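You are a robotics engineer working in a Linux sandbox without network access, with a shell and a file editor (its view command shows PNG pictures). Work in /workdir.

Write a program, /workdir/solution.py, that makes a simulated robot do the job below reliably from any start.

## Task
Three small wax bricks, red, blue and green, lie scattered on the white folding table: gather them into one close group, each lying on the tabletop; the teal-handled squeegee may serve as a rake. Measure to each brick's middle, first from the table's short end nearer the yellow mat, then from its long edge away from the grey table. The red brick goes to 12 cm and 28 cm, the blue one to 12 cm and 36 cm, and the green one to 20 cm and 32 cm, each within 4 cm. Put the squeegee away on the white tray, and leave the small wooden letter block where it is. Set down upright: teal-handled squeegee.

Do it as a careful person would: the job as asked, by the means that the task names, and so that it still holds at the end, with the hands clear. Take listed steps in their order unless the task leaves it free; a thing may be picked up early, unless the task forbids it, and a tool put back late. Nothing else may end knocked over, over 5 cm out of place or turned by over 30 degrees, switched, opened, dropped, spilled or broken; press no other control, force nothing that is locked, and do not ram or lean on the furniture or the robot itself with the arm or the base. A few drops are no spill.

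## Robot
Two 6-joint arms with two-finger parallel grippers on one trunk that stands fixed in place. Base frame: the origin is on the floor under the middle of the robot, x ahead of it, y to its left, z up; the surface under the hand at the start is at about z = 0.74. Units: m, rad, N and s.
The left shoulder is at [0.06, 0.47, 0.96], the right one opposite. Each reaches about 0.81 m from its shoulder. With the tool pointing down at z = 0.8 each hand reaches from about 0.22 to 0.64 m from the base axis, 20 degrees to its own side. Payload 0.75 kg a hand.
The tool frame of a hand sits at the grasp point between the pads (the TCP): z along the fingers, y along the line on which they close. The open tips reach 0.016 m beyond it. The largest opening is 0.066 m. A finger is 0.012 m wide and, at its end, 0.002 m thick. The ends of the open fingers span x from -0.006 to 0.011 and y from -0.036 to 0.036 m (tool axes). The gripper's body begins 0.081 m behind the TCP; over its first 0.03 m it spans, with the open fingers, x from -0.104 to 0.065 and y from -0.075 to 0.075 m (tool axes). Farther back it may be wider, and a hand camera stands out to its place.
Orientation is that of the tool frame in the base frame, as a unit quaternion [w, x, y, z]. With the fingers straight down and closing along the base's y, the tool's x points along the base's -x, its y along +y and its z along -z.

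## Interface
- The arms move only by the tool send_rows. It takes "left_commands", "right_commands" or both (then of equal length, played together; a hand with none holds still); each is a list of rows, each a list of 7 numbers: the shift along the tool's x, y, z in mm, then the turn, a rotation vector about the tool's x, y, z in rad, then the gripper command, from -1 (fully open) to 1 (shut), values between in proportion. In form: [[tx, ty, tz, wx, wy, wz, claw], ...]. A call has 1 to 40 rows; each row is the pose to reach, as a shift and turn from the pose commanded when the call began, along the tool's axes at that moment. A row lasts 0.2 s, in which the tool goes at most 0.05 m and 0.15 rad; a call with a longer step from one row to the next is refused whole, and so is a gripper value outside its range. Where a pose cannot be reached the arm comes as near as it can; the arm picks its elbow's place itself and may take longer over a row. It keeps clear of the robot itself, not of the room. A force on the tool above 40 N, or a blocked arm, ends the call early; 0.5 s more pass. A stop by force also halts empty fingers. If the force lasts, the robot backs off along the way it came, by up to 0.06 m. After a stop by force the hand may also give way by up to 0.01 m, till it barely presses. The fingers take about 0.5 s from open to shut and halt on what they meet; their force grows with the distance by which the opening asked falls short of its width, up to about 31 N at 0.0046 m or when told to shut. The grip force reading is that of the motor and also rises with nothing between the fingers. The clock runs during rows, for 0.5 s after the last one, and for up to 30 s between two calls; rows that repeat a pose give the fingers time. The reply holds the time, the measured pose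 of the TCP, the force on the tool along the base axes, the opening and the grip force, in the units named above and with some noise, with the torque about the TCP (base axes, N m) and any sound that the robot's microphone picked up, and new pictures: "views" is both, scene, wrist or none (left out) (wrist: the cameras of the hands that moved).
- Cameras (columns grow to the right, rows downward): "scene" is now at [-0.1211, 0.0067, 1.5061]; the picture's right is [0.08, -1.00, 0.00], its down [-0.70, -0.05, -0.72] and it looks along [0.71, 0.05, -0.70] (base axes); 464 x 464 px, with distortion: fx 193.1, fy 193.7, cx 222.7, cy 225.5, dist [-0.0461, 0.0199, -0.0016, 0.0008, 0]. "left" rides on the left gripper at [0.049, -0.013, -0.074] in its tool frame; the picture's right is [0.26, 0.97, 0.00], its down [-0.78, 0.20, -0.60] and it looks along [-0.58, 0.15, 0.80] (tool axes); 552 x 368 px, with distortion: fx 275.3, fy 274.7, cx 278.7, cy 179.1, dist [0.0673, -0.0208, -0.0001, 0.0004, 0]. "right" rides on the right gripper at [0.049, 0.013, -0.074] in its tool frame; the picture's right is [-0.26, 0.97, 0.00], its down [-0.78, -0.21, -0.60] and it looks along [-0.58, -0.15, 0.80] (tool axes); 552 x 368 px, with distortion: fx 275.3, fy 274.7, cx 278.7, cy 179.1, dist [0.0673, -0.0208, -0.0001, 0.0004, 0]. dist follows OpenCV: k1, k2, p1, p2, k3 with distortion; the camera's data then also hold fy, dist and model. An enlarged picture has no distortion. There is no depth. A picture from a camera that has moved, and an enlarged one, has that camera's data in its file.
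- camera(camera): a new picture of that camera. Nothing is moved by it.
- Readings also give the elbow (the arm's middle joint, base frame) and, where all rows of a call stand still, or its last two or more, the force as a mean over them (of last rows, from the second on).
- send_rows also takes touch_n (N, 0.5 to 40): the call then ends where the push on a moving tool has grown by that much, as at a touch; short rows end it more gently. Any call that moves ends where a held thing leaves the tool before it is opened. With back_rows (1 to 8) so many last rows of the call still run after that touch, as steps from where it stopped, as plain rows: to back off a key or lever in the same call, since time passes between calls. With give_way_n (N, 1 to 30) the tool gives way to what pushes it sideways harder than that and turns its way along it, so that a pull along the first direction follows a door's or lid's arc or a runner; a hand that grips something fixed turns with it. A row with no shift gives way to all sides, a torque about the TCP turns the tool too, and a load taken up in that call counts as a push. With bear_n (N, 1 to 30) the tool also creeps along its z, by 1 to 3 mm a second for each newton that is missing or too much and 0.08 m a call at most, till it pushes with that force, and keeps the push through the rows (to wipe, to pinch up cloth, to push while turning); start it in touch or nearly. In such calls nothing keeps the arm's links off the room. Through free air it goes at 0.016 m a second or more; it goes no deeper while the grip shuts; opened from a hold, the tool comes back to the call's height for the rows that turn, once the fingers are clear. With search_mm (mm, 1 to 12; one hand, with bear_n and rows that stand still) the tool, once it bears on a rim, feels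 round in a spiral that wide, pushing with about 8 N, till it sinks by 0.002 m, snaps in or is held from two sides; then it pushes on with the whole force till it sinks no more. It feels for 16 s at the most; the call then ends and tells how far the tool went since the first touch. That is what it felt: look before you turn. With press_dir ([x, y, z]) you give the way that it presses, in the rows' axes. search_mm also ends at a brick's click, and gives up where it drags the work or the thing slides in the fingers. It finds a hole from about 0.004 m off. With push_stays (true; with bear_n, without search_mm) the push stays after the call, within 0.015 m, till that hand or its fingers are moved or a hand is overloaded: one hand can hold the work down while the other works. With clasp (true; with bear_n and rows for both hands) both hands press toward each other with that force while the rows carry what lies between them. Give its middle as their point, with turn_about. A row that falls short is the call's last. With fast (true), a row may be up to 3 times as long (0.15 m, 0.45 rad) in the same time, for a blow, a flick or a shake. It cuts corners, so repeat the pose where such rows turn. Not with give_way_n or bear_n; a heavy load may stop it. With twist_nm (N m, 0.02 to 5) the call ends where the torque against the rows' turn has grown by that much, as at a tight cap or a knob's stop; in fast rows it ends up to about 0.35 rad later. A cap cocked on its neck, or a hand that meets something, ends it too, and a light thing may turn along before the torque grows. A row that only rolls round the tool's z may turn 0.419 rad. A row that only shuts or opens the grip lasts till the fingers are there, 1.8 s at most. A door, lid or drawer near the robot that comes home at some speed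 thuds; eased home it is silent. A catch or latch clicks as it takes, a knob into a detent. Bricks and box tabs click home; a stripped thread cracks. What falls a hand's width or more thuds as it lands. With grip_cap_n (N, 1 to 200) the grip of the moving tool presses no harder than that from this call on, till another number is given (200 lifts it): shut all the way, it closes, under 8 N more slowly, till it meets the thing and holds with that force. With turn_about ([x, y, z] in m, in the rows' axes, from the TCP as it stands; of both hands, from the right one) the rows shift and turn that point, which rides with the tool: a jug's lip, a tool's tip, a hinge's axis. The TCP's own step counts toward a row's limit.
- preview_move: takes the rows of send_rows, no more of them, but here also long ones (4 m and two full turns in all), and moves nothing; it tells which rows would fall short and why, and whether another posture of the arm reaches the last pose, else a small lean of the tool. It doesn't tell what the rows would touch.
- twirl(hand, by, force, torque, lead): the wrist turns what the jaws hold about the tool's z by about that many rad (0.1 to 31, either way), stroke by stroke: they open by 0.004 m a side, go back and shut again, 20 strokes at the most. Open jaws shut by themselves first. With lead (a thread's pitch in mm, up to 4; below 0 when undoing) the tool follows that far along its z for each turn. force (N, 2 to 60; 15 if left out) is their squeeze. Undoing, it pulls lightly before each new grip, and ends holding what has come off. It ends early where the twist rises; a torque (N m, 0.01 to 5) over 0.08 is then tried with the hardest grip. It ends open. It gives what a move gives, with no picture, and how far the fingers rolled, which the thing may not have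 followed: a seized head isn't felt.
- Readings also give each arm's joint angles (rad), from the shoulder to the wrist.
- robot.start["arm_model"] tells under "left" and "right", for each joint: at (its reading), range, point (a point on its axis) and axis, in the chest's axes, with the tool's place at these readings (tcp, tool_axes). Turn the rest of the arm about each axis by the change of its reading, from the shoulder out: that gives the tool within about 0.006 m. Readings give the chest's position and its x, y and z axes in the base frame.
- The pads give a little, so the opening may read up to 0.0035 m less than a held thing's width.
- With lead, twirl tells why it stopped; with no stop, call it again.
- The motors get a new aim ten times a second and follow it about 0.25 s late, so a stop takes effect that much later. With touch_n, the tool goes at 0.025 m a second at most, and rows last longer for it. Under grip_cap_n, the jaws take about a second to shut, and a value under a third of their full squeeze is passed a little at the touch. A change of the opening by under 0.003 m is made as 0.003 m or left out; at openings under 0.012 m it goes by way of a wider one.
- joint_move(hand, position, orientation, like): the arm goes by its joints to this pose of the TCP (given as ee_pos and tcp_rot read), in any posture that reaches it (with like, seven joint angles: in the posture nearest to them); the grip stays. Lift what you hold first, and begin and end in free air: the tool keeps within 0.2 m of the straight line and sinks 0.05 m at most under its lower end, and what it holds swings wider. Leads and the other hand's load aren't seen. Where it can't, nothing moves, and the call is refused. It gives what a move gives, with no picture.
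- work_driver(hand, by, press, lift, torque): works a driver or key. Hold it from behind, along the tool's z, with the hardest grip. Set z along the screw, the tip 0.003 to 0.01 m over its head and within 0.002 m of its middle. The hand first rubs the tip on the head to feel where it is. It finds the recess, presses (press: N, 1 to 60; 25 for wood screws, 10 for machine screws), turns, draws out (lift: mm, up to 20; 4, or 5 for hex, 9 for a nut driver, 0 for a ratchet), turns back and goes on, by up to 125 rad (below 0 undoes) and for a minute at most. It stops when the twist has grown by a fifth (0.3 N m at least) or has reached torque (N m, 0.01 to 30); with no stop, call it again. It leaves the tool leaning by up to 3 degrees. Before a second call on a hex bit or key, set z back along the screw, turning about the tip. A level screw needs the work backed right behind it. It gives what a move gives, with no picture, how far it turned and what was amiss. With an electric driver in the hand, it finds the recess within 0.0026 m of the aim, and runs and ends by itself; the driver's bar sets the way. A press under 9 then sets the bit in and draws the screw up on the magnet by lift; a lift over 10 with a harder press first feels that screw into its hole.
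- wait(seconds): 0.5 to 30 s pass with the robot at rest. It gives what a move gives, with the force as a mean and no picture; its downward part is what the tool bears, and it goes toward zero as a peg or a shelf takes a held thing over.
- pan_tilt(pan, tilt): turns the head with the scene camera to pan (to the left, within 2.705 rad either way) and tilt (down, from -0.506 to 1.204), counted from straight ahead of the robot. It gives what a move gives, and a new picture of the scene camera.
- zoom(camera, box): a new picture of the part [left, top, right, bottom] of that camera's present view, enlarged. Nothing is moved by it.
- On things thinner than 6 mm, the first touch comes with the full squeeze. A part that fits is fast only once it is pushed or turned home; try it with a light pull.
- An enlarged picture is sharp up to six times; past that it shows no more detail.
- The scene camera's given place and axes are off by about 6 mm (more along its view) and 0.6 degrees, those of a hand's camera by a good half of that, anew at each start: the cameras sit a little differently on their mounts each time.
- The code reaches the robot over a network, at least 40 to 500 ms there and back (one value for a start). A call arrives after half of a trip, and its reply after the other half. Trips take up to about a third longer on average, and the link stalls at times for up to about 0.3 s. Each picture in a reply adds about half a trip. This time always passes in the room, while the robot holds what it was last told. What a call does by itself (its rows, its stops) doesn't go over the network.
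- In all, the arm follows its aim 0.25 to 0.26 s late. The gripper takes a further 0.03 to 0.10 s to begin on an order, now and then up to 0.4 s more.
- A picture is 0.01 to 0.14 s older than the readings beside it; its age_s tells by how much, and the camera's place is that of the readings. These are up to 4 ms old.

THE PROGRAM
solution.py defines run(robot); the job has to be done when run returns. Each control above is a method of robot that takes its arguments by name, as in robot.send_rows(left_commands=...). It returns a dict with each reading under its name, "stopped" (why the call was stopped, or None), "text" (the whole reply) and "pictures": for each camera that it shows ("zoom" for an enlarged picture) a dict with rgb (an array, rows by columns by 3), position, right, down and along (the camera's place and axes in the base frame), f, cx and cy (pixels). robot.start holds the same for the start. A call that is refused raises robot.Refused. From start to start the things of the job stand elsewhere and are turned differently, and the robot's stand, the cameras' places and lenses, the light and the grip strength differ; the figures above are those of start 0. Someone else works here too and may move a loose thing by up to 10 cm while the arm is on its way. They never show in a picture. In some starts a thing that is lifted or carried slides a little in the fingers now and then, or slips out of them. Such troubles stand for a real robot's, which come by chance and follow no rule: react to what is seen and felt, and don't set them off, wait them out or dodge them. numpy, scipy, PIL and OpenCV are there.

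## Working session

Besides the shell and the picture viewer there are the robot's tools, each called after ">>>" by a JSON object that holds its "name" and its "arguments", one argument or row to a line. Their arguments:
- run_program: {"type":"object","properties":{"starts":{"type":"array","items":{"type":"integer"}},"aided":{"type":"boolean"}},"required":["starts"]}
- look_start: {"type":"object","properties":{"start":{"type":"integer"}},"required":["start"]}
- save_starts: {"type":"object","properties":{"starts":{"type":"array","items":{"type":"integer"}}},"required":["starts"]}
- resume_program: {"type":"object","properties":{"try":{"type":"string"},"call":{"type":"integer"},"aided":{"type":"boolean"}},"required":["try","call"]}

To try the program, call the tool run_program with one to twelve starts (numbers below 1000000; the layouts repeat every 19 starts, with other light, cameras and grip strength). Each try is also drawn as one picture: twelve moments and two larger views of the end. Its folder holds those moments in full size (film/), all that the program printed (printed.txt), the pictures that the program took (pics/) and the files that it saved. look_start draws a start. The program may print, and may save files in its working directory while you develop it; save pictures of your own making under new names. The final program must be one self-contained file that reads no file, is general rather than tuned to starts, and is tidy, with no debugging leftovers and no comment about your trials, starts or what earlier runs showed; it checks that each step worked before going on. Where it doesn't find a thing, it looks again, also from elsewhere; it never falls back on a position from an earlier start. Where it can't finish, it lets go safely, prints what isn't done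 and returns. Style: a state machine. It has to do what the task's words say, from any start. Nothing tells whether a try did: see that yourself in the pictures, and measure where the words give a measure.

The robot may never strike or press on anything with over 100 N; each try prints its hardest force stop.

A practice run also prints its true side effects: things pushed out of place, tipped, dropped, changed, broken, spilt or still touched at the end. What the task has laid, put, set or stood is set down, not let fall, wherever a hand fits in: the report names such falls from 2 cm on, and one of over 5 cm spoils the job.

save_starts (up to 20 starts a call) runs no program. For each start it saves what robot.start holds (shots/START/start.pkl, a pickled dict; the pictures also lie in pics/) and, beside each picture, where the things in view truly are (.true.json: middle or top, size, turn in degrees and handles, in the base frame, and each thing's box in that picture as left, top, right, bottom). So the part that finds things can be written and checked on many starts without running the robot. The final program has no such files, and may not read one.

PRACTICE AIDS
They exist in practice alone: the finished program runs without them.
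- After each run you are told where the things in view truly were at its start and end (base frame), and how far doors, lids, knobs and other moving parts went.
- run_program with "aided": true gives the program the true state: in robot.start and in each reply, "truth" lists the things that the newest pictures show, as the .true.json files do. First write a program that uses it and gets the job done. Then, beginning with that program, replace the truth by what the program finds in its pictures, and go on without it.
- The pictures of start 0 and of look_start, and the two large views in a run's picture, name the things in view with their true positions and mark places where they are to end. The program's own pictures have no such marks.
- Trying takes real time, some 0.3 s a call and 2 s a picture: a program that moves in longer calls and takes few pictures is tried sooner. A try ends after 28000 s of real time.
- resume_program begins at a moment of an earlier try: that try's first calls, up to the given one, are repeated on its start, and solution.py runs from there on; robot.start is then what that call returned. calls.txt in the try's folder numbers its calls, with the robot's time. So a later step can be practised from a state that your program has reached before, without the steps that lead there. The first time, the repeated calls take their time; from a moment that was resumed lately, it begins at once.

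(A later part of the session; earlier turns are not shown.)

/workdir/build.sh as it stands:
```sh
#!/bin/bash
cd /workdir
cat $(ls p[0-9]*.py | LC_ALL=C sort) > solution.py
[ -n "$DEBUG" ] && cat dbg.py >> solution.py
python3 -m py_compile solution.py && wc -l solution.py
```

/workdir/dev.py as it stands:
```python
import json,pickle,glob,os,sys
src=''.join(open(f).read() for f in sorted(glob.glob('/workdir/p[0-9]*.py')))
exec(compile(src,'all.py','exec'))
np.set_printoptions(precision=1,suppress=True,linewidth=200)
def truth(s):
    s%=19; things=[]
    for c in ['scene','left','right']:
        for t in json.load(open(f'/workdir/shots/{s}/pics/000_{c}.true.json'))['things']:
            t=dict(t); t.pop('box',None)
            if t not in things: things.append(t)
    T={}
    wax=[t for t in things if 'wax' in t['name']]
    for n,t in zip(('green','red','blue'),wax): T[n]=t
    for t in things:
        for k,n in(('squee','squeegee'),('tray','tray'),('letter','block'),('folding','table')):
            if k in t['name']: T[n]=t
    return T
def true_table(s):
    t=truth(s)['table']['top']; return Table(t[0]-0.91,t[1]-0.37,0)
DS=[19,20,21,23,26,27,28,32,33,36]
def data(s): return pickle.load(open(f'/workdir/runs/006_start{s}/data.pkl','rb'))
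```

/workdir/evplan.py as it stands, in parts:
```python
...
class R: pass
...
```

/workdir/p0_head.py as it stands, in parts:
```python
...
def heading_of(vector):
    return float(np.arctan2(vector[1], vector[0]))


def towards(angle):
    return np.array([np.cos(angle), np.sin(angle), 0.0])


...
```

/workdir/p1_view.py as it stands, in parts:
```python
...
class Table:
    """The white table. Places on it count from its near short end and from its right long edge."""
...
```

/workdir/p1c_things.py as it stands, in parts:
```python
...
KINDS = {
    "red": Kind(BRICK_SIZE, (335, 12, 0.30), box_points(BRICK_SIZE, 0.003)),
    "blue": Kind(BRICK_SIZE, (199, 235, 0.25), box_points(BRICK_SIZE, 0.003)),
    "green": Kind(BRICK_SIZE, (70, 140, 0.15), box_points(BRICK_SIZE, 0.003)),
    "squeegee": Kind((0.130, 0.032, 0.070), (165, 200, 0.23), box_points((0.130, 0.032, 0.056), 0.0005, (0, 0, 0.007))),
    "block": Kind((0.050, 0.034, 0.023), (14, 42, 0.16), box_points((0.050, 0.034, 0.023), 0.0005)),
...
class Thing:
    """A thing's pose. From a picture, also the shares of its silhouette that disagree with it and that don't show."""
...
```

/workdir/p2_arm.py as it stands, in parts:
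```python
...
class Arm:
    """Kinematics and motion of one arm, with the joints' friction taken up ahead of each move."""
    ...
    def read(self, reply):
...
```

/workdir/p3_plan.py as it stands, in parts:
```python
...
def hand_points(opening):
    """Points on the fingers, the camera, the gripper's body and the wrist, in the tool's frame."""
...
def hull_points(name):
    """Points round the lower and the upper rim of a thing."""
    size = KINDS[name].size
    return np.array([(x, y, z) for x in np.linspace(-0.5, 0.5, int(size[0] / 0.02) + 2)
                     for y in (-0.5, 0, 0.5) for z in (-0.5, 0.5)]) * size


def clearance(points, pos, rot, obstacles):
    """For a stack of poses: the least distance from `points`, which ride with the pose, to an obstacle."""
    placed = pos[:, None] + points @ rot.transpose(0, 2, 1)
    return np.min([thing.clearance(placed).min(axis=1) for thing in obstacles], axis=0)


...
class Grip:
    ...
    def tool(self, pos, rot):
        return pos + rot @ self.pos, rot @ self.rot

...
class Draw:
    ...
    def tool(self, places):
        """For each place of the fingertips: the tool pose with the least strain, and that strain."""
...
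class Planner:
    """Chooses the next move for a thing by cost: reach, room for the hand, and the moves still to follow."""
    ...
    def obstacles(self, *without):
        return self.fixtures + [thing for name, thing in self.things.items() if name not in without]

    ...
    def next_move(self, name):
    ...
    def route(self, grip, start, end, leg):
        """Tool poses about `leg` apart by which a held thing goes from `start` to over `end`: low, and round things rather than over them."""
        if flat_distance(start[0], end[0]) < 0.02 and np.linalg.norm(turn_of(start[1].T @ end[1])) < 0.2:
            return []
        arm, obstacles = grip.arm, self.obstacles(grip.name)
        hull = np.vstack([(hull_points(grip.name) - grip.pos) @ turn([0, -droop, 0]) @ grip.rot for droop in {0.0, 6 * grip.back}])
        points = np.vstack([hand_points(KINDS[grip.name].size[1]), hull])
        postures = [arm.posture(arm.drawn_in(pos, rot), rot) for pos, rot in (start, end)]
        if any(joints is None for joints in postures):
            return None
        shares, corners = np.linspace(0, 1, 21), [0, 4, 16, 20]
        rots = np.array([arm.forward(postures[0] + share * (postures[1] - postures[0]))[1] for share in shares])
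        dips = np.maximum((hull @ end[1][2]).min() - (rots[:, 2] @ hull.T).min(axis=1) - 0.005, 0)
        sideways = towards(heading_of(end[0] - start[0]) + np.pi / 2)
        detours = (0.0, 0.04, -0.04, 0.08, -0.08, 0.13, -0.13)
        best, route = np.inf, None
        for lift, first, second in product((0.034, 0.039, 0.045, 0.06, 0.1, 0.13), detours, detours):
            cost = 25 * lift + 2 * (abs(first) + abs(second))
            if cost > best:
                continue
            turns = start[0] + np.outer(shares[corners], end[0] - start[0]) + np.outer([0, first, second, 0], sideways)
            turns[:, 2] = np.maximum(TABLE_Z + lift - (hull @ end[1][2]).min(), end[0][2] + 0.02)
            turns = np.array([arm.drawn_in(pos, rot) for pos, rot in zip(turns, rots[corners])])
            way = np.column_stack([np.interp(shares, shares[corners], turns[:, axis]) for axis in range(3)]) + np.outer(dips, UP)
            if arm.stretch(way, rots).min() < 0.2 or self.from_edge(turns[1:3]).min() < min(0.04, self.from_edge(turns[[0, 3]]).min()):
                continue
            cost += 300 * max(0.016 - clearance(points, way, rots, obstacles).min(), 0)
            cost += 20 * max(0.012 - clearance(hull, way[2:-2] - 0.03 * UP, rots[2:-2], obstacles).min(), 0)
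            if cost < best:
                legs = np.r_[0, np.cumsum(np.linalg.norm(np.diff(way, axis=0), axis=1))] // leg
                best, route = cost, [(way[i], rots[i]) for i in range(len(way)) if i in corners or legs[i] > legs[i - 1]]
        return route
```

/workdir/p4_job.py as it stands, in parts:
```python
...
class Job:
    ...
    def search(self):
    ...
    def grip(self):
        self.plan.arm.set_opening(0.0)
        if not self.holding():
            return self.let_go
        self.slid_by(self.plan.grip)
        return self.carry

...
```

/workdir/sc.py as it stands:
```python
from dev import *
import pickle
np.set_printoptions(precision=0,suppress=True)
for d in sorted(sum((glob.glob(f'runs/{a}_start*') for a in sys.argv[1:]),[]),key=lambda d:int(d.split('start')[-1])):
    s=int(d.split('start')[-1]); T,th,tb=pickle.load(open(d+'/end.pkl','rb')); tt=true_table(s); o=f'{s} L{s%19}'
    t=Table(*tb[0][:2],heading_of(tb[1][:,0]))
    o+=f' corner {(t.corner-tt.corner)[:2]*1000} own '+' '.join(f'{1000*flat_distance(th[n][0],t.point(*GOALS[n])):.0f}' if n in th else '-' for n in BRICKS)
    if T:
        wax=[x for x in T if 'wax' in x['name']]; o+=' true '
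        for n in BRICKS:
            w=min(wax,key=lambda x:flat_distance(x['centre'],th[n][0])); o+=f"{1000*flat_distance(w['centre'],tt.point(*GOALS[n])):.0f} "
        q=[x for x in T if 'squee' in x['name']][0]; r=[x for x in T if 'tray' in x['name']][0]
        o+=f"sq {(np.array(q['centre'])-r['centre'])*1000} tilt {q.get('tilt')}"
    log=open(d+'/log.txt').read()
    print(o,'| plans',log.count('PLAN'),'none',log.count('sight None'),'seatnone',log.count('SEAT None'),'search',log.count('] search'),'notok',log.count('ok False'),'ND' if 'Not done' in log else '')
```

>>> {"name": "run_program", "arguments": {
  "starts": [110,111,112,113,114,115,116,117,118,119,120,121]
}}

```text
start 110: the program ran to its end; ended at 205 s after 198 calls; force stops 0; side effects: none; picture: runs/027_start110/film.png
truly, at the start (base frame, m): encaustic wax cake middle [0.572, -0.148, 0.749], turned -9.0 degrees; white folding table top [1.14, -0.1, 0.74], turned 180.0 degrees; encaustic wax cake middle [0.522, -0.262, 0.749], turned -15.0 degrees; encaustic wax cake middle [0.513, 0.006, 0.749], turned -139.0 degrees; teal-handled squeegee middle [0.29, -0.298, 0.775], turned -149.0 degrees; gesso tray middle [0.363, 0.045, 0.749], turned 24.0 degrees; wood type letter A middle [0.586, -0.28, 0.751], turned 180.0 degrees; paint jar lid middle [0.619, 0.338, 0.9], turned 114.0 degrees; paint jar lid middle [0.527, 0.405, 0.9], turned 114.0 degrees; paint jar middle [0.619, 0.338, 0.865], turned 114.0 degrees; paint jar middle [0.527, 0.405, 0.865], turned 114.0 degrees
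truly, at the end (base frame, m): encaustic wax cake middle [0.418, -0.135, 0.749], turned -89.0 degrees; white folding table top [1.14, -0.1, 0.74], turned 180.0 degrees; encaustic wax cake middle [0.344, -0.19, 0.749], turned 4.0 degrees; encaustic wax cake middle [0.344, -0.121, 0.749], turned -179.0 degrees; teal-handled squeegee middle [0.363, 0.044, 0.787], turned -99.0 degrees; gesso tray middle [0.363, 0.045, 0.749], turned 24.0 degrees; paint jar lid middle [0.527, 0.405, 0.9], turned 114.0 degrees; paint jar middle [0.527, 0.405, 0.865], turned 114.0 degrees; paint jar lid middle [0.47, 0.6, 0.809], turned 160.0 degrees; paint jar lid middle [0.528, 0.405, 0.817], turned 105.0 degrees; paint jar middle [0.47, 0.6, 0.778], turned 160.0 degrees; paint jar middle [0.528, 0.405, 0.782], turned 105.0 degrees; paint jar lid middle [0.619, 0.338, 0.9], turned 114.0 degrees; paint jar lid middle [0.652, 0.452, 0.9], turned 114.0 degrees; paint jar middle [0.619, 0.338, 0.865], turned 114.0 degrees; paint jar middle [0.652, 0.452, 0.865], turned 114.0 degrees
attempts {'red': 1, 'blue': 1, 'green': 1, 'squeegee': 2}

start 111: the program ran to its end; ended at 250 s after 203 calls; force stops 0; side effects: none; picture: runs/027_start111/film.png
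truly, at the start (base frame, m): encaustic wax cake middle [0.565, -0.019, 0.749], turned -158.0 degrees; white folding table top [1.14, -0.05, 0.74], turned 180.0 degrees; encaustic wax cake middle [0.534, -0.178, 0.749], turned -134.0 degrees; encaustic wax cake middle [0.557, 0.109, 0.749], turned -121.0 degrees; teal-handled squeegee middle [0.304, -0.38, 0.775], turned 44.0 degrees; gesso tray middle [0.382, 0.163, 0.749], turned -132.0 degrees; wood type letter A middle [0.63, -0.267, 0.751], turned 180.0 degrees; paint jar lid middle [0.619, 0.388, 0.9], turned 114.0 degrees; paint jar lid middle [0.527, 0.455, 0.9], turned 114.0 degrees; paint jar middle [0.619, 0.388, 0.865], turned 114.0 degrees; paint jar middle [0.527, 0.455, 0.865], turned 114.0 degrees
truly, at the end (base frame, m): encaustic wax cake middle [0.432, -0.098, 0.749], turned -154.0 degrees; white folding table top [1.14, -0.05, 0.74], turned 180.0 degrees; encaustic wax cake middle [0.343, -0.141, 0.749], turned -89.0 degrees; encaustic wax cake middle [0.348, -0.061, 0.749], turned 179.0 degrees; teal-handled squeegee middle [0.387, 0.161, 0.787], turned -12.0 degrees; gesso tray middle [0.383, 0.162, 0.749], turned -133.0 degrees; paint jar lid middle [0.527, 0.455, 0.9], turned 114.0 degrees; paint jar middle [0.527, 0.455, 0.865], turned 114.0 degrees; paint jar lid middle [0.528, 0.455, 0.817], turned 105.0 degrees; paint jar middle [0.528, 0.455, 0.782], turned 105.0 degrees; paint jar lid middle [0.47, 0.65, 0.809], turned 160.0 degrees; paint jar lid middle [0.619, 0.388, 0.9], turned 114.0 degrees; paint jar middle [0.47, 0.65, 0.778], turned 160.0 degrees; paint jar middle [0.619, 0.388, 0.865], turned 114.0 degrees; paint jar lid middle [0.652, 0.502, 0.9], turned 114.0 degrees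; paint jar middle [0.652, 0.502, 0.865], turned 114.0 degrees
attempts {'red': 1, 'blue': 1, 'green': 1, 'squeegee': 2}

start 112: the program ran to its end; ended at 235 s after 205 calls; force stops 0; side effects: none; picture: runs/027_start112/film.png
truly, at the start (base frame, m): encaustic wax cake middle [0.607, -0.07, 0.749], turned 149.0 degrees; white folding table top [1.09, -0.05, 0.74], turned 180.0 degrees; encaustic wax cake middle [0.579, -0.255, 0.749], turned 170.0 degrees; encaustic wax cake middle [0.443, -0.021, 0.749], turned -105.0 degrees; teal-handled squeegee middle [0.361, -0.321, 0.775], turned 130.0 degrees; gesso tray middle [0.406, 0.19, 0.749], turned -88.0 degrees; wood type letter A middle [0.653, -0.23, 0.751], turned 180.0 degrees; paint jar lid middle [0.569, 0.388, 0.9], turned 114.0 degrees; paint jar middle [0.569, 0.388, 0.865], turned 114.0 degrees; paint jar lid middle [0.477, 0.455, 0.9], turned 114.0 degrees; paint jar lid middle [0.57, 0.388, 0.817], turned 105.0 degrees; paint jar middle [0.477, 0.455, 0.865], turned 114.0 degrees; paint jar middle [0.57, 0.388, 0.782], turned 105.0 degrees; paint jar lid middle [0.478, 0.455, 0.817], turned 105.0 degrees
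truly, at the end (base frame, m): encaustic wax cake middle [0.393, -0.093, 0.749], turned -120.0 degrees; white folding table top [1.09, -0.05, 0.74], turned 180.0 degrees; encaustic wax cake middle [0.297, -0.14, 0.749], turned -179.0 degrees; encaustic wax cake middle [0.293, -0.067, 0.749], turned -179.0 degrees; teal-handled squeegee middle [0.411, 0.188, 0.787], turned -143.0 degrees; gesso tray middle [0.406, 0.19, 0.749], turned -88.0 degrees; paint jar lid middle [0.477, 0.455, 0.9], turned 114.0 degrees; paint jar middle [0.477, 0.455, 0.865], turned 114.0 degrees; paint jar lid middle [0.478, 0.455, 0.817], turned 105.0 degrees; paint jar lid middle [0.569, 0.388, 0.9], turned 114.0 degrees; paint jar middle [0.478, 0.455, 0.782], turned 105.0 degrees; paint jar lid middle [0.42, 0.65, 0.809], turned 160.0 degrees; paint jar middle [0.569, 0.388, 0.865], turned 114.0 degrees; paint jar lid middle [0.602, 0.502, 0.9], turned 114.0 degrees; paint jar middle [0.602, 0.502, 0.865], turned 114.0 degrees; paint jar middle [0.42, 0.65, 0.778], turned 160.0 degrees
attempts {'red': 1, 'blue': 1, 'green': 1, 'squeegee': 2}     #20 SLID 12 grip [ 0.038  1.911 24.645]

start 113: the program ran to its end; ended at 266 s after 256 calls; force stops 0; side effects: none; picture: runs/027_start113/film.png
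truly, at the start (base frame, m): encaustic wax cake middle [0.67, -0.185, 0.749], turned -47.0 degrees; white folding table top [1.09, -0.1, 0.74], turned -180.0 degrees; encaustic wax cake middle [0.469, -0.259, 0.749], turned -167.0 degrees; encaustic wax cake middle [0.611, 0.07, 0.749], turned 99.0 degrees; teal-handled squeegee middle [0.329, -0.333, 0.775], turned -111.0 degrees; gesso tray middle [0.357, 0.071, 0.749], turned 25.0 degrees; wood type letter A middle [0.625, -0.28, 0.751], turned -180.0 degrees
truly, at the end (base frame, m): encaustic wax cake middle [0.384, -0.15, 0.749], turned -28.0 degrees; white folding table top [1.09, -0.1, 0.74], turned -180.0 degrees; encaustic wax cake middle [0.296, -0.184, 0.749], turned -179.0 degrees; encaustic wax cake middle [0.298, -0.114, 0.749], turned 69.0 degrees; teal-handled squeegee middle [0.356, 0.071, 0.787], turned -98.0 degrees; gesso tray middle [0.358, 0.073, 0.749], turned 25.0 degrees; paint jar lid middle [0.477, 0.405, 0.9], turned 114.0 degrees; paint jar middle [0.477, 0.405, 0.865], turned 114.0 degrees; paint jar lid middle [0.478, 0.405, 0.817], turned 105.0 degrees; paint jar lid middle [0.42, 0.6, 0.809], turned 160.0 degrees; paint jar middle [0.478, 0.405, 0.782], turned 105.0 degrees; paint jar lid middle [0.602, 0.452, 0.9], turned 114.0 degrees; paint jar middle [0.42, 0.6, 0.778], turned 160.0 degrees; paint jar lid middle [0.569, 0.338, 0.9], turned 114.0 degrees; paint jar middle [0.602, 0.452, 0.865], turned 114.0 degrees; paint jar middle [0.569, 0.338, 0.865], turned 114.0 degrees
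attempts {'red': 1, 'blue': 1, 'green': 1, 'squeegee': 4}     #148 SLID 41 grip [-2.347 -1.598 55.292]

start 114: the program ran to its end; ended at 355 s after 316 calls; force stops 0; side effects: none; picture: runs/027_start114/film.png
truly, at the start (base frame, m): encaustic wax cake middle [0.565, 0.02, 0.749], turned -35.0 degrees; white folding table top [1.09, -0.05, 0.74], turned 180.0 degrees; encaustic wax cake middle [0.505, -0.299, 0.749], turned -147.0 degrees; encaustic wax cake middle [0.626, 0.146, 0.749], turned 74.0 degrees; teal-handled squeegee middle [0.387, -0.364, 0.775], turned -168.0 degrees; gesso tray middle [0.385, 0.244, 0.749], turned -24.0 degrees; paint jar lid middle [0.42, 0.65, 0.809], turned 160.0 degrees; paint jar middle [0.42, 0.65, 0.778], turned 160.0 degrees; fluid paint bottle lid middle [0.52, 0.72, 0.847], turned -170.0 degrees; fluid paint bottle middle [0.52, 0.72, 0.798], turned -170.0 degrees; paint jar lid middle [0.477, 0.455, 0.9], turned 114.0 degrees; paint jar middle [0.477, 0.455, 0.865], turned 114.0 degrees; painters tape roll middle [0.39, 0.84, 0.754], turned 180.0 degrees; flat paint brush middle [0.22, 0.79, 0.745], turned -177.0 degrees; paint jar lid middle [0.478, 0.455, 0.817], turned 105.0 degrees; paint jar middle [0.478, 0.455, 0.782], turned 105.0 degrees
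truly, at the end (base frame, m): encaustic wax cake middle [0.38, -0.094, 0.749], turned -92.0 degrees; white folding table top [1.09, -0.05, 0.74], turned 180.0 degrees; encaustic wax cake middle [0.293, -0.142, 0.749], turned 177.0 degrees; encaustic wax cake middle [0.299, -0.055, 0.749], turned -3.0 degrees; teal-handled squeegee middle [0.382, 0.244, 0.787], turned 64.0 degrees; gesso tray middle [0.386, 0.243, 0.749], turned -24.0 degrees; paint jar lid middle [0.477, 0.455, 0.9], turned 114.0 degrees; paint jar middle [0.477, 0.455, 0.865], turned 114.0 degrees; paint jar lid middle [0.478, 0.455, 0.817], turned 105.0 degrees; paint jar lid middle [0.569, 0.388, 0.9], turned 114.0 degrees; paint jar middle [0.478, 0.455, 0.782], turned 105.0 degrees; paint jar lid middle [0.42, 0.65, 0.809], turned 160.0 degrees; paint jar lid middle [0.602, 0.502, 0.9], turned 114.0 degrees; paint jar middle [0.569, 0.388, 0.865], turned 114.0 degrees; paint jar middle [0.602, 0.502, 0.865], turned 114.0 degrees; paint jar middle [0.42, 0.65, 0.778], turned 160.0 degrees
attempts {'red': 2, 'blue': 3, 'green': 2, 'squeegee': 3}    #25 STOPPED stopped in row 4 (right hand): the held thing left the tool;
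   #254 STOPPED stopped in row 6 (left hand): the held thing left the tool;

start 115: the program ran to its end; ended at 306 s after 229 calls; force stops 0; side effects: none; picture: runs/027_start115/film.png
truly, at the start (base frame, m): encaustic wax cake middle [0.589, 0.079, 0.749], turned 56.0 degrees; white folding table top [1.04, 0.05, 0.74], turned 180.0 degrees; encaustic wax cake middle [0.602, -0.242, 0.749], turned -164.0 degrees; encaustic wax cake middle [0.588, 0.256, 0.749], turned -50.0 degrees; teal-handled squeegee middle [0.515, -0.156, 0.775], turned 11.0 degrees; gesso tray middle [0.436, 0.255, 0.749], turned 75.0 degrees; paint jar lid middle [0.519, 0.488, 0.9], turned 114.0 degrees; paint jar middle [0.519, 0.488, 0.865], turned 114.0 degrees; paint jar lid middle [0.52, 0.488, 0.817], turned 105.0 degrees; paint jar middle [0.52, 0.488, 0.782], turned 105.0 degrees; wood type letter A middle [0.722, -0.13, 0.751], turned 180.0 degrees; paint jar lid middle [0.427, 0.555, 0.9], turned 114.0 degrees; paint jar middle [0.427, 0.555, 0.865], turned 114.0 degrees; paint jar lid middle [0.428, 0.555, 0.817], turned 105.0 degrees; paint jar middle [0.428, 0.555, 0.782], turned 105.0 degrees
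truly, at the end (base frame, m): encaustic wax cake middle [0.341, 0.002, 0.749], turned -57.0 degrees; white folding table top [1.04, 0.05, 0.74], turned 180.0 degrees; encaustic wax cake middle [0.25, -0.03, 0.749], turned -107.0 degrees; encaustic wax cake middle [0.258, 0.058, 0.749], turned 169.0 degrees; teal-handled squeegee middle [0.432, 0.254, 0.787], turned -160.0 degrees; gesso tray middle [0.437, 0.255, 0.749], turned 75.0 degrees; paint jar lid middle [0.427, 0.555, 0.9], turned 114.0 degrees; paint jar middle [0.427, 0.555, 0.865], turned 114.0 degrees; paint jar lid middle [0.519, 0.488, 0.9], turned 114.0 degrees; paint jar lid middle [0.428, 0.555, 0.817], turned 105.0 degrees; paint jar middle [0.519, 0.488, 0.865], turned 114.0 degrees; paint jar middle [0.428, 0.555, 0.782], turned 105.0 degrees; paint jar lid middle [0.52, 0.488, 0.817], turned 105.0 degrees; paint jar lid middle [0.552, 0.602, 0.9], turned 114.0 degrees; paint jar middle [0.552, 0.602, 0.865], turned 114.0 degrees; paint jar middle [0.52, 0.488, 0.782], turned 105.0 degrees
attempts {'red': 2, 'blue': 1, 'green': 1, 'squeegee': 2}

start 116: the program ran to its end; ended at 303 s after 257 calls; force stops 0; side effects: none; picture: runs/027_start116/film.png
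truly, at the start (base frame, m): encaustic wax cake middle [0.637, -0.149, 0.749], turned -169.0 degrees; white folding table top [1.19, -0.1, 0.74], turned -180.0 degrees; encaustic wax cake middle [0.675, -0.321, 0.749], turned -102.0 degrees; encaustic wax cake middle [0.586, 0.079, 0.749], turned -62.0 degrees; teal-handled squeegee middle [0.496, -0.374, 0.775], turned 138.0 degrees; gesso tray middle [0.348, 0.151, 0.749], turned 173.0 degrees; paint jar lid middle [0.577, 0.405, 0.9], turned 114.0 degrees; paint jar middle [0.577, 0.405, 0.865], turned 114.0 degrees; paint jar middle [0.669, 0.338, 0.865], turned 114.0 degrees; wood type letter A middle [0.68, -0.241, 0.751], turned -180.0 degrees; paint jar lid middle [0.578, 0.405, 0.817], turned 105.0 degrees; paint jar lid middle [0.67, 0.338, 0.817], turned 105.0 degrees; paint jar middle [0.578, 0.405, 0.782], turned 105.0 degrees; paint jar middle [0.67, 0.338, 0.782], turned 105.0 degrees
truly, at the end (base frame, m): encaustic wax cake middle [0.492, -0.149, 0.749], turned -162.0 degrees; white folding table top [1.19, -0.1, 0.74], turned -180.0 degrees; encaustic wax cake middle [0.4, -0.182, 0.749], turned -117.0 degrees; encaustic wax cake middle [0.402, -0.096, 0.749], turned -12.0 degrees; teal-handled squeegee middle [0.347, 0.147, 0.787], turned -127.0 degrees; gesso tray middle [0.349, 0.152, 0.749], turned 173.0 degrees; paint jar lid middle [0.577, 0.405, 0.9], turned 114.0 degrees; paint jar middle [0.577, 0.405, 0.865], turned 114.0 degrees; paint jar lid middle [0.52, 0.6, 0.809], turned 160.0 degrees; paint jar lid middle [0.578, 0.405, 0.817], turned 105.0 degrees; paint jar middle [0.52, 0.6, 0.778], turned 160.0 degrees; paint jar middle [0.578, 0.405, 0.782], turned 105.0 degrees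; paint jar lid middle [0.669, 0.338, 0.9], turned 114.0 degrees; paint jar lid middle [0.702, 0.452, 0.9], turned 114.0 degrees; flat paint brush middle [0.32, 0.74, 0.745], turned -177.0 degrees; fluid paint bottle lid middle [0.62, 0.67, 0.847], turned -170.0 degrees
attempts {'red': 3, 'blue': 2, 'green': 1, 'squeegee': 2}

start 117: the program ran to its end; ended at 302 s after 211 calls; force stops 0; side effects: none; picture: runs/027_start117/film.png
truly, at the start (base frame, m): encaustic wax cake middle [0.668, -0.18, 0.749], turned 68.0 degrees; white folding table top [1.19, -0.1, 0.74], turned -180.0 degrees; encaustic wax cake middle [0.568, -0.353, 0.749], turned -152.0 degrees; encaustic wax cake middle [0.385, -0.019, 0.749], turned -161.0 degrees; teal-handled squeegee middle [0.44, -0.361, 0.775], turned -72.0 degrees; gesso tray middle [0.405, 0.174, 0.749], turned 170.0 degrees; wood type letter A middle [0.636, -0.28, 0.751], turned -180.0 degrees
truly, at the end (base frame, m): encaustic wax cake middle [0.489, -0.155, 0.749], turned 80.0 degrees; white folding table top [1.19, -0.1, 0.74], turned -180.0 degrees; encaustic wax cake middle [0.401, -0.189, 0.749], turned -179.0 degrees; encaustic wax cake middle [0.401, -0.112, 0.749], turned -179.0 degrees; teal-handled squeegee middle [0.408, 0.173, 0.787], turned 51.0 degrees; gesso tray middle [0.406, 0.174, 0.749], turned 170.0 degrees; paint jar lid middle [0.577, 0.405, 0.9], turned 114.0 degrees; paint jar middle [0.577, 0.405, 0.865], turned 114.0 degrees; paint jar lid middle [0.52, 0.6, 0.809], turned 160.0 degrees; paint jar lid middle [0.578, 0.405, 0.817], turned 105.0 degrees; paint jar middle [0.52, 0.6, 0.778], turned 160.0 degrees; paint jar middle [0.578, 0.405,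 0.782], turned 105.0 degrees; paint jar lid middle [0.669, 0.338, 0.9], turned 114.0 degrees; paint jar lid middle [0.702, 0.452, 0.9], turned 114.0 degrees; flat paint brush middle [0.32, 0.74, 0.745], turned -177.0 degrees; fluid paint bottle lid middle [0.62, 0.67, 0.847], turned -170.0 degrees
attempts {'red': 1, 'blue': 1, 'green': 1, 'squeegee': 2}

start 118: the program ran to its end; ended at 256 s after 202 calls; force stops 0; side effects: none; picture: runs/027_start118/film.png
truly, at the start (base frame, m): encaustic wax cake middle [0.595, -0.059, 0.749], turned 73.0 degrees; white folding table top [1.19, 0.1, 0.74], turned 180.0 degrees; encaustic wax cake middle [0.53, -0.153, 0.749], turned 166.0 degrees; encaustic wax cake middle [0.68, 0.16, 0.749], turned -69.0 degrees; teal-handled squeegee middle [0.393, -0.217, 0.775], turned 84.0 degrees; gesso tray middle [0.419, 0.294, 0.749], turned -144.0 degrees
truly, at the end (base frame, m): encaustic wax cake middle [0.494, 0.043, 0.749], turned 86.0 degrees; white folding table top [1.19, 0.1, 0.74], turned 180.0 degrees; encaustic wax cake middle [0.399, 0.016, 0.749], turned 180.0 degrees; encaustic wax cake middle [0.402, 0.096, 0.749], turned -91.0 degrees; teal-handled squeegee middle [0.422, 0.296, 0.787], turned 91.0 degrees; gesso tray middle [0.419, 0.293, 0.749], turned -144.0 degrees; paint jar lid middle [0.577, 0.605, 0.9], turned 114.0 degrees; paint jar middle [0.577, 0.605, 0.865], turned 114.0 degrees; paint jar lid middle [0.578, 0.605, 0.817], turned 105.0 degrees; paint jar lid middle [0.669, 0.538, 0.9], turned 114.0 degrees; paint jar middle [0.578, 0.605, 0.782], turned 105.0 degrees; paint jar middle [0.669, 0.538, 0.865], turned 114.0 degrees; paint jar lid middle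 [0.67, 0.538, 0.817], turned 105.0 degrees; paint jar middle [0.67, 0.538, 0.782], turned 105.0 degrees; paint jar lid middle [0.702, 0.652, 0.9], turned 114.0 degrees; paint jar lid middle [0.52, 0.8, 0.809], turned 160.0 degrees
attempts {'red': 1, 'blue': 2, 'green': 1, 'squeegee': 2}

start 119: the program ran to its end; ended at 270 s after 234 calls; force stops 0; side effects: none; picture: runs/027_start119/film.png
truly, at the start (base frame, m): encaustic wax cake middle [0.656, -0.238, 0.749], turned 180.0 degrees; white folding table top [1.19, -0.1, 0.74], turned 180.0 degrees; encaustic wax cake middle [0.575, -0.216, 0.749], turned 161.0 degrees; encaustic wax cake middle [0.581, -0.073, 0.749], turned -85.0 degrees; teal-handled squeegee middle [0.375, -0.282, 0.775], turned 8.0 degrees; gesso tray middle [0.449, 0.102, 0.749], turned 97.0 degrees; wood type letter A middle [0.68, -0.321, 0.751], turned 180.0 degrees; paint jar lid middle [0.577, 0.405, 0.9], turned 114.0 degrees; paint jar lid middle [0.669, 0.338, 0.9], turned 114.0 degrees; paint jar middle [0.577, 0.405, 0.865], turned 114.0 degrees
truly, at the end (base frame, m): encaustic wax cake middle [0.496, -0.145, 0.749], turned 105.0 degrees; white folding table top [1.19, -0.1, 0.74], turned 180.0 degrees; encaustic wax cake middle [0.406, -0.188, 0.749], turned 173.0 degrees; encaustic wax cake middle [0.401, -0.11, 0.749], turned -75.0 degrees; teal-handled squeegee middle [0.453, 0.098, 0.787], turned 39.0 degrees; gesso tray middle [0.452, 0.101, 0.749], turned 96.0 degrees; paint jar lid middle [0.577, 0.405, 0.9], turned 114.0 degrees; paint jar middle [0.577, 0.405, 0.865], turned 114.0 degrees; paint jar lid middle [0.52, 0.6, 0.809], turned 160.0 degrees; paint jar lid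 middle [0.578, 0.405, 0.817], turned 105.0 degrees; paint jar middle [0.52, 0.6, 0.778], turned 160.0 degrees; paint jar middle [0.578, 0.405, 0.782], turned 105.0 degrees; paint jar lid middle [0.669, 0.338, 0.9], turned 114.0 degrees; paint jar lid middle [0.702, 0.452, 0.9], turned 114.0 degrees; flat paint brush middle [0.32, 0.74, 0.745], turned -177.0 degrees; paint jar middle [0.669, 0.338, 0.865], turned 114.0 degrees
attempts {'red': 2, 'blue': 1, 'green': 2, 'squeegee': 2}    #22 STOPPED stopped in row 1 (right hand): the held thing left the tool;

start 120: the program ran to its end; ended at 237 s after 210 calls; force stops 0; side effects: none; picture: runs/027_start120/film.png
truly, at the start (base frame, m): encaustic wax cake middle [0.542, -0.174, 0.749], turned 177.0 degrees; white folding table top [1.14, -0.1, 0.74], turned -180.0 degrees; encaustic wax cake middle [0.542, -0.319, 0.749], turned 16.0 degrees; encaustic wax cake middle [0.614, 0.114, 0.749], turned 65.0 degrees; teal-handled squeegee middle [0.414, -0.394, 0.775], turned 122.0 degrees; gesso tray middle [0.357, 0.123, 0.749], turned 83.0 degrees; paint jar lid middle [0.527, 0.405, 0.9], turned 114.0 degrees; paint jar lid middle [0.619, 0.338, 0.9], turned 114.0 degrees; paint jar middle [0.527, 0.405, 0.865], turned 114.0 degrees; paint jar middle [0.619, 0.338, 0.865], turned 114.0 degrees; paint jar lid middle [0.528, 0.405, 0.817], turned 105.0 degrees; paint jar lid middle [0.62, 0.338, 0.817], turned 105.0 degrees
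truly, at the end (base frame, m): encaustic wax cake middle [0.432, -0.157, 0.749], turned 85.0 degrees; white folding table top [1.14, -0.1, 0.74], turned -180.0 degrees; encaustic wax cake middle [0.349, -0.187, 0.749], turned -6.0 degrees; encaustic wax cake middle [0.352, -0.104, 0.749], turned 4.0 degrees; teal-handled squeegee middle [0.356, 0.129, 0.787], turned -152.0 degrees; gesso tray middle [0.358, 0.124, 0.749], turned 82.0 degrees; paint jar lid middle [0.527, 0.405, 0.9], turned 114.0 degrees; paint jar middle [0.527, 0.405, 0.865], turned 114.0 degrees; paint jar lid middle [0.47, 0.6, 0.809], turned 160.0 degrees; paint jar lid middle [0.528, 0.405, 0.817], turned 105.0 degrees; paint jar middle [0.47, 0.6, 0.778], turned 160.0 degrees; paint jar middle [0.528, 0.405, 0.782], turned 105.0 degrees; paint jar lid middle [0.619, 0.338, 0.9], turned 114.0 degrees; paint jar lid middle [0.652, 0.452, 0.9], turned 114.0 degrees; paint jar middle [0.619, 0.338, 0.865], turned 114.0 degrees; paint jar middle [0.652, 0.452, 0.865], turned 114.0 degrees
attempts {'red': 1, 'blue': 1, 'green': 1, 'squeegee': 2}

start 121: the program ran to its end; ended at 221 s after 193 calls; force stops 0; side effects: none; picture: runs/027_start121/film.png
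truly, at the start (base frame, m): encaustic wax cake middle [0.691, -0.217, 0.749], turned 31.0 degrees; white folding table top [1.14, -0.15, 0.74], turned -180.0 degrees; encaustic wax cake middle [0.513, -0.461, 0.749], turned -74.0 degrees; encaustic wax cake middle [0.486, -0.052, 0.749], turned -125.0 degrees; teal-handled squeegee middle [0.297, -0.359, 0.775], turned -24.0 degrees; gesso tray middle [0.362, 0.144, 0.749], turned -6.0 degrees; wood type letter A middle [0.63, -0.309, 0.751], turned -180.0 degrees
truly, at the end (base frame, m): encaustic wax cake middle [0.43, -0.209, 0.749], turned 44.0 degrees; white folding table top [1.14, -0.15, 0.74], turned -180.0 degrees; encaustic wax cake middle [0.343, -0.231, 0.749], turned -85.0 degrees; encaustic wax cake middle [0.348, -0.147, 0.749], turned -121.0 degrees; teal-handled squeegee middle [0.36, 0.141, 0.787], turned -63.0 degrees; gesso tray middle [0.363, 0.144, 0.749], turned -6.0 degrees; paint jar lid middle [0.527, 0.355, 0.9], turned 114.0 degrees; paint jar lid middle [0.47, 0.55, 0.809], turned 160.0 degrees; paint jar middle [0.527, 0.355, 0.865], turned 114.0 degrees; paint jar middle [0.47, 0.55, 0.778], turned 160.0 degrees; paint jar lid middle [0.528, 0.355, 0.817], turned 105.0 degrees; paint jar middle [0.528, 0.355, 0.782], turned 105.0 degrees; paint jar lid middle [0.652, 0.402, 0.9], turned 114.0 degrees; paint jar lid middle [0.619, 0.288, 0.9], turned 114.0 degrees; paint jar middle [0.652, 0.402, 0.865], turned 114.0 degrees; flat paint brush middle [0.27, 0.69, 0.745], turned -177.0 degrees
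attempts {'red': 1, 'blue': 1, 'green': 1, 'squeegee': 2}
```

```bash
cd /workdir && python3 sc.py 027 | cut -c1-140; grep -B7 -A16 "#148 SLID" runs/027_start113/log.txt | cut -c1-140; echo; grep -B8 -A14 "#254 STOPPED" runs/027_start114/log.txt | cut -c1-140
```

```text
110 L15 corner [-1. -3.] own 1 10 19 | plans 5 none 0 seatnone 0 search 0 notok 0 
111 L16 corner [-1.  1.] own 3 3 8 | plans 5 none 0 seatnone 0 search 0 notok 0 
112 L17 corner [-5. -0.] own 2 6 20 | plans 5 none 0 seatnone 0 search 0 notok 0 
113 L18 corner [-9.  2.] own 6 5 8 | plans 7 none 0 seatnone 0 search 0 notok 0 
114 L0 corner [ -7. -12.] own 3 8 9 | plans 10 none 1 seatnone 0 search 0 notok 2 
115 L1 corner [-0.  8.] own 11 22 16 | plans 6 none 0 seatnone 0 search 0 notok 0 
116 L2 corner [11.  1.] own 8 15 13 | plans 8 none 1 seatnone 0 search 0 notok 0 
117 L3 corner [12.  1.] own 2 3 13 | plans 5 none 0 seatnone 0 search 0 notok 0 
118 L4 corner [ 6. -2.] own 6 7 17 | plans 6 none 0 seatnone 0 search 0 notok 0 
119 L5 corner [ 3. -5.] own 7 2 18 | plans 7 none 0 seatnone 0 search 0 notok 1 
120 L6 corner [ 8. -7.] own 5 9 10 | plans 5 none 0 seatnone 0 search 0 notok 0 
121 L7 corner [ 10. -10.] own 9 14 11 | plans 5 none 0 seatnone 0 search 0 notok 0 
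      #143 move right [ 0.461 -0.185  0.779] ok True err [0.5 1.  0.2] str 0.427 F [-11.1, -7.6, 6.0] op 0.0659
      #144 move right [ 0.462 -0.184  0.777] ok True err [0.6 1.2 0.6] str 0.428 F [-12.6, -7.9, 5.8] op 0.0659
[162s #144] grip
    #146 held 0 grip [-0.97   0.    13.797]
    opening 0.0315
[163s #146] carry
      #147 move right [ 0.462 -0.181  0.822] ok True err [-1.6 -1.8 -2.4] str 0.433 F [-0.2, -1.5, -10.2] op 0.0315
    #148 SLID 41 grip [-2.347 -1.598 55.292]
[165s #148] carry
[165s #149] set_down
      #150 move right [ 0.459 -0.185  0.836] ok True err [-1.5 -0.2 -2.4] str 0.422 F [15.4, 10.2, -6.7] op 0.0315
      #151 move right [ 0.459 -0.185  0.833] ok True err [-0.5 -0.2 -0.2] str 0.422 F [3.0, 2.2, 5.0] op 0.0315
      #152 move right [ 0.459 -0.185  0.83 ] ok True err [-0.7 -0.3 -0.9] str 0.421 F [1.9, 0.8, 4.6] op 0.0315
      #153 move right [ 0.459 -0.185  0.827] ok True err [-0.8 -0.3 -0.6] str 0.421 F [3.1, 1.5, 4.7] op 0.0315
      #154 move right [ 0.459 -0.185  0.824] ok True err [-0.5 -0.2 -1. ] str 0.421 F [1.5, 0.7, 3.9] op 0.0315
      #155 move right [ 0.459 -0.185  0.821] ok True err [-0.6  0.3  0.2] str 0.420 F [1.8, 2.1, 6.5] op 0.0315
      #156 move right [ 0.459 -0.185  0.818] ok True err [0.2 1.2 2. ] str 0.420 F [3.4, 2.2, 7.1] op 0.0315
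      #157 move right [ 0.459 -0.185  0.815] ok True err [1.1 1.6 3.9] str 0.420 F [0.0, 1.7, 8.0] op 0.0315
      #158 move right [ 0.459 -0.185  0.812] ok True err [1.3 1.8 6.6] str 0.419 F [2.9, 1.4, 11.7] op 0.0315
    LAND squeegee let_go -5.4 41.8
[173s #158] let_go
      #159 move right [ 0.46  -0.183  0.819] ok True err [-0.3  0.5  1.8] str 0.422 F [-4.5, -2.6, -8.0] op 0.0315
    #161 SEAT squeegee [ 0.455 -0.182  0.776] hd 61 tilt 0.7 mis 0.04 foot-tray [ 103.226 -255.846]
      #162 move right [ 0.458 -0.186  0.828] ok True err [-1.2  0.2 -0.5] str 0.419 F [13.7, 8.7, -6.2] op 0.0544

      #248 move left [0.269 0.018 0.781] ok True err [-0.8 -0.  -1.7] str 0.495 F [0.9, 0.0, 4.7] op 0.066
      #249 move left [0.269 0.018 0.778] ok True err [-0.4  0.  -0.6] str 0.495 F [1.5, -2.5, 4.8] op 0.066
      #250 move left [0.269 0.018 0.775] ok True err [-0.7  0.3 -1.1] str 0.495 F [1.8, -0.4, 5.7] op 0.066
      #251 move left [0.269 0.018 0.772] ok True err [-1.4  0.5 -1.5] str 0.495 F [-1.6, 3.3, 6.3] op 0.066
[280s #251] grip
    #253 held -2 grip [ 2.356 -1.025  0.632]
    opening 0.0314
[282s #253] carry
   #254 STOPPED stopped in row 6 (left hand): the held thing left the tool; the commanded pose is now the measured one
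      #254 move left [0.269 0.018 0.872] ok False err [-0.5 -0.2 -4.2] str 0.508 F [5.3, -10.0, 2.7] op 0.0
[284s #254] survey
      #255 move left [0.268 0.017 0.96 ] ok True err [ 0.4  0.7 -2. ] str 0.537 F [0.9, 0.3, -9.6] op 0.0
      #257 move left [0.34 0.47 1.02] ok True err [-1.6 -1.2 -0.1] str 0.382 F [-10.7, -0.6, -7.0] op 0.066
      tray [0.383 0.235 0.749] hd 66 tilt 0.0 mis 0.00
      block [ 0.672 -0.243  0.752] hd 92 tilt 0.0 mis 0.03
      red [ 0.291 -0.154  0.749] hd 88 tilt 0.0 mis 0.03
      blue [ 0.298 -0.066  0.749] hd 90 tilt 0.0 mis 0.05
      green [ 0.379 -0.105  0.749] hd 178 tilt 0.0 mis 0.07
      squeegee [0.276 0.019 0.775] hd 40 tilt 0.1 mis 0.04
[292s #258] choose
   PLAN carry left lean 24 cost 3.1 final True squeegee [0.276 0.019 0.775] hd -140 tilt 0.1 mis 0.00 -> squeegee [0.383 0.235 0.787] hd 66 
[292s #258] reach
      #260 move left [0.314 0.051 0.96 ] ok True err [ 2.8  2.7 -3.1] str 0.529 F [-11.5, 19.0, -5.2] op 0.066
```

```bash
cd /workdir && cat > lifts.py <<'EOF'
import re,glob,sys,numpy as np
from collections import Counter
H=Counter()
for d in sorted(sum((glob.glob(f'runs/{a}_start*') for a in sys.argv[1:]),[])):
    L=open(d+'/log.txt').read().splitlines(); z=None; plan=''
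    for i,l in enumerate(L):
        if 'PLAN' in l: plan=l
        m=re.search(r'move \w+ \[\s*(\S+)\s+(\S+)\s+([\d.]+)\s*\]',l)
        if m: z=float(m[3])
        if l.endswith('] grip'):
            zs=[]
            for k in L[i+1:]:
                if re.search(r'\] (set_down|survey|let_go)',k): break
                m=re.search(r'move \w+ \[\s*(\S+)\s+(\S+)\s+([\d.]+)\s*\]',k)
                if m: zs.append(float(m[3]))
            if zs:
                h=max(zs)-z; H[('squeegee' in plan,round(h*100))]+=1
                if h>0.062: print(d[5:],f'{h*1000:.0f}',re.sub(r' tilt \S+ mis \S+','',plan[13:]))
print(sorted(H.items()))
EOF
python3 lifts.py 025 026 027
```

```text
025_start90 64  right lean 15 cost 0.3 final True red [ 0.599 -0.321  0.749] hd 72 -> red [ 0.401 -0.094  0.749] hd 90
025_start95 102  left lean 0 cost 3.0 final True squeegee [0.279 0.025 0.775] hd 39 -> squeegee [0.386 0.239 0.787] hd -134
026_start100 107  right lean 0 cost 4.6 final False squeegee [ 0.365 -0.291  0.775] hd -1 -> squeegee [ 0.4   -0.025  0.775] hd 0
026_start104 100  right lean 0 cost 0.5 final True red [ 0.465 -0.327  0.749] hd -70 -> red [ 0.454 -0.139  0.749] hd -90
027_start114 100  left lean 0 cost 3.1 final True squeegee [0.277 0.019 0.775] hd -140 -> squeegee [0.383 0.235 0.787] hd -134
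[((False, 3), 43), ((False, 4), 25), ((False, 6), 1), ((False, 10), 1), ((True, 3), 14), ((True, 4), 41), ((True, 5), 17), ((True, 6), 2), ((True, 10), 2), ((True, 11), 1)]
```

```bash
cd /workdir && cat > t20.py <<'EOF'
exec(open('evplan.py').read().split("def simulate")[0])
np.set_printoptions(precision=3)
def state(d,n):
    st=pickle.load(open(f'{d}/pic{n:03d}.pkl','rb'))['state']
    r=R(); r.start=pickle.load(open(d+'/start.pkl','rb'))
    return Planner([Arm(r,'left'),Arm(r,'right')],Table(*st[4][0][:2],heading_of(st[4][1][:,0])),{k:Thing(k,*v) for k,v in st[2].items()})
if __name__=='__main__':
  for d,n,name in (('runs/027_start114',253,'squeegee'),('runs/026_start104',None,'red'),('runs/026_start100',131,'squeegee')):
    if n is None: n=min(int(f[-7:-4]) for f in glob.glob(d+'/pic*.pkl') if (pickle.load(open(f,'rb'))['state'] or [0])[0]=='grip')
    P=state(d,n); p=P.next_move(name); g=p.grip
    a=g.tool(p.thing.pos,p.thing.rot); b=g.tool(p.target.pos,p.target.rot); rt=P.route(g,a,b,0.04)
    print(d,p.thing.pos,p.target.pos,np.degrees(g.lean),'lift',rt[0][0][2]-a[0][2])
    hand=hand_points(KINDS[name].size[1]); hull=(hull_points(name)-g.pos)@g.rot
    for x,r in [a]+rt+[b]:
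        y=np.r_[x[:2],min(x[2],a[0][2]+0.039)]
        print(y,{t.name[:4]:(round(1000*clearance(hand,y[None],r[None],[t])[0]),round(1000*clearance(hull,y[None],r[None],[t])[0])) for t in P.obstacles(name) if min(clearance(hand,y[None],r[None],[t])[0],clearance(hull,y[None],r[None],[t])[0])<0.02})
EOF
python3 t20.py
```

```text
runs/027_start114 [0.277 0.019 0.775] [0.383 0.235 0.787] 0.0 lift 0.09969925526033785
[0.275 0.017 0.778] {}
[0.275 0.017 0.817] {}
[0.296 0.061 0.817] {}
[0.312 0.093 0.817] {}
[0.328 0.125 0.817] {}
[0.349 0.168 0.817] {}
[0.36  0.19  0.817] {}
[0.365 0.201 0.817] {}
[0.381 0.233 0.817] {'jars': (11, 30)}
[0.381 0.233 0.79 ] {'jars': (11, 30), 'tray': (16, -6)}
runs/026_start104 [ 0.465 -0.327  0.749] [ 0.454 -0.139  0.749] 0.0 lift 0.09982563697484748
[ 0.466 -0.329  0.759] {}
[ 0.466 -0.329  0.798] {}
[ 0.464 -0.291  0.798] {}
[ 0.463 -0.282  0.798] {'sque': (20, 13)}
[ 0.461 -0.245  0.798] {'sque': (-8, -15)}
[ 0.458 -0.207  0.798] {'sque': (-12, -16)}
[ 0.456 -0.179  0.798] {'sque': (3, -12)}
[ 0.455 -0.16   0.798] {'sque': (20, 7)}
[ 0.454 -0.141  0.798] {}
[ 0.454 -0.141  0.759] {}
runs/026_start100 [ 0.365 -0.291  0.775] [ 0.4   -0.025  0.775] 12.000000000000002 lift 0.034216287831169145
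[ 0.365 -0.291  0.783] {}
[ 0.365 -0.291  0.818] {}
[ 0.371 -0.251  0.818] {}
[ 0.373 -0.238  0.818] {'red': (48, 17)}
[ 0.369 -0.211  0.818] {'red': (43, 16)}
[ 0.365 -0.169  0.818] {'red': (43, 16)}
[ 0.36  -0.128  0.818] {'red': (50, 18), 'blue': (42, 16)}
[ 0.356 -0.087  0.818] {'blue': (43, 16)}
[ 0.354 -0.073  0.818] {'blue': (44, 16)}
[ 0.377 -0.049  0.818] {}
[ 0.401 -0.025  0.818] {}
[ 0.401 -0.025  0.784] {}
```

```bash
cd /workdir && python3 - <<'EOF'
p=open('p3_plan.py').read()
p=p.replace("""        points = np.vstack([hand_points(KINDS[grip.name].size[1]), hull])
        postures""","""        hand = hand_points(KINDS[grip.name].size[1])
        postures""")
p=p.replace("""        sideways = towards(heading_of(end[0] - start[0]) + np.pi / 2)
        detours""","""        hand_room = min(0.016, clearance(hand, np.array([start[0], end[0]]), rots[[0, -1]], self.fixtures).min())
        sideways = towards(heading_of(end[0] - start[0]) + np.pi / 2)
        detours""")
p=p.replace("""            cost += 300 * max(0.016 - clearance(points, way, rots, obstacles).min(), 0)
""","""            cost += 300 * max(hand_room - clearance(hand, way, rots, obstacles).min(), 0.016 - clearance(hull, way, rots, obstacles).min(), 0)
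""")
open('p3_plan.py','w').write(p)
EOF
python3 t20.py | grep lift; OMP_NUM_THREADS=1 python3 evplan.py | grep -oE '\^[0-9A-Z]+' | sort | uniq -c
```

```text
runs/027_start114 [0.277 0.019 0.775] [0.383 0.235 0.787] 0.0 lift 0.0336992552603379
runs/026_start104 [ 0.465 -0.327  0.749] [ 0.454 -0.139  0.749] 0.0 lift 0.09982563697484748
runs/026_start100 [ 0.365 -0.291  0.775] [ 0.4   -0.025  0.775] 12.000000000000002 lift 0.034216287831169145
      1 ^10
     57 ^3
     11 ^4
```

```bash
cd /workdir && sed -i 's/detours = (0.0, 0.04, -0.04, 0.08, -0.08, 0.13, -0.13)/detours = (0.0, 0.04, -0.04, 0.08, -0.08, 0.13, -0.13, 0.17, -0.17)/' p3_plan.py && python3 t20.py | grep -A16 104 | head -18; OMP_NUM_THREADS=1 python3 evplan.py | grep -oE '\^[0-9A-Z]+(\+[0-9]+)?' | sort | uniq -c | tr '\n' ' '
```

```text
runs/026_start104 [ 0.465 -0.327  0.749] [ 0.454 -0.139  0.749] 0.0 lift 0.09982563697484748
[ 0.466 -0.329  0.759] {}
[ 0.466 -0.329  0.798] {}
[ 0.464 -0.291  0.798] {}
[ 0.463 -0.282  0.798] {'sque': (20, 13)}
[ 0.461 -0.245  0.798] {'sque': (-8, -15)}
[ 0.458 -0.207  0.798] {'sque': (-12, -16)}
[ 0.456 -0.179  0.798] {'sque': (3, -12)}
[ 0.455 -0.16   0.798] {'sque': (20, 7)}
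[ 0.454 -0.141  0.798] {}
[ 0.454 -0.141  0.759] {}
runs/026_start100 [ 0.365 -0.291  0.775] [ 0.4   -0.025  0.775] 12.000000000000002 lift 0.034216287831169145
[ 0.365 -0.291  0.783] {}
[ 0.365 -0.291  0.818] {}
[ 0.371 -0.251  0.818] {}
[ 0.373 -0.238  0.818] {'red': (48, 17)}
[ 0.369 -0.211  0.818] {'red': (43, 16)}
      1 ^10      46 ^3       1 ^3+1       4 ^3+2       2 ^3+3       1 ^3+4       2 ^3+5       1 ^3+6      10 ^4       1 ^4+5 
```

```bash
cd /workdir && sed -i 's/detours = (0.0, 0.04, -0.04, 0.08, -0.08, 0.13, -0.13, 0.17, -0.17)/detours = (0.0, 0.04, -0.04, 0.08, -0.08, 0.13, -0.13)/' p3_plan.py && DEBUG=1 ./build.sh
```

```text
1442 solution.py
```

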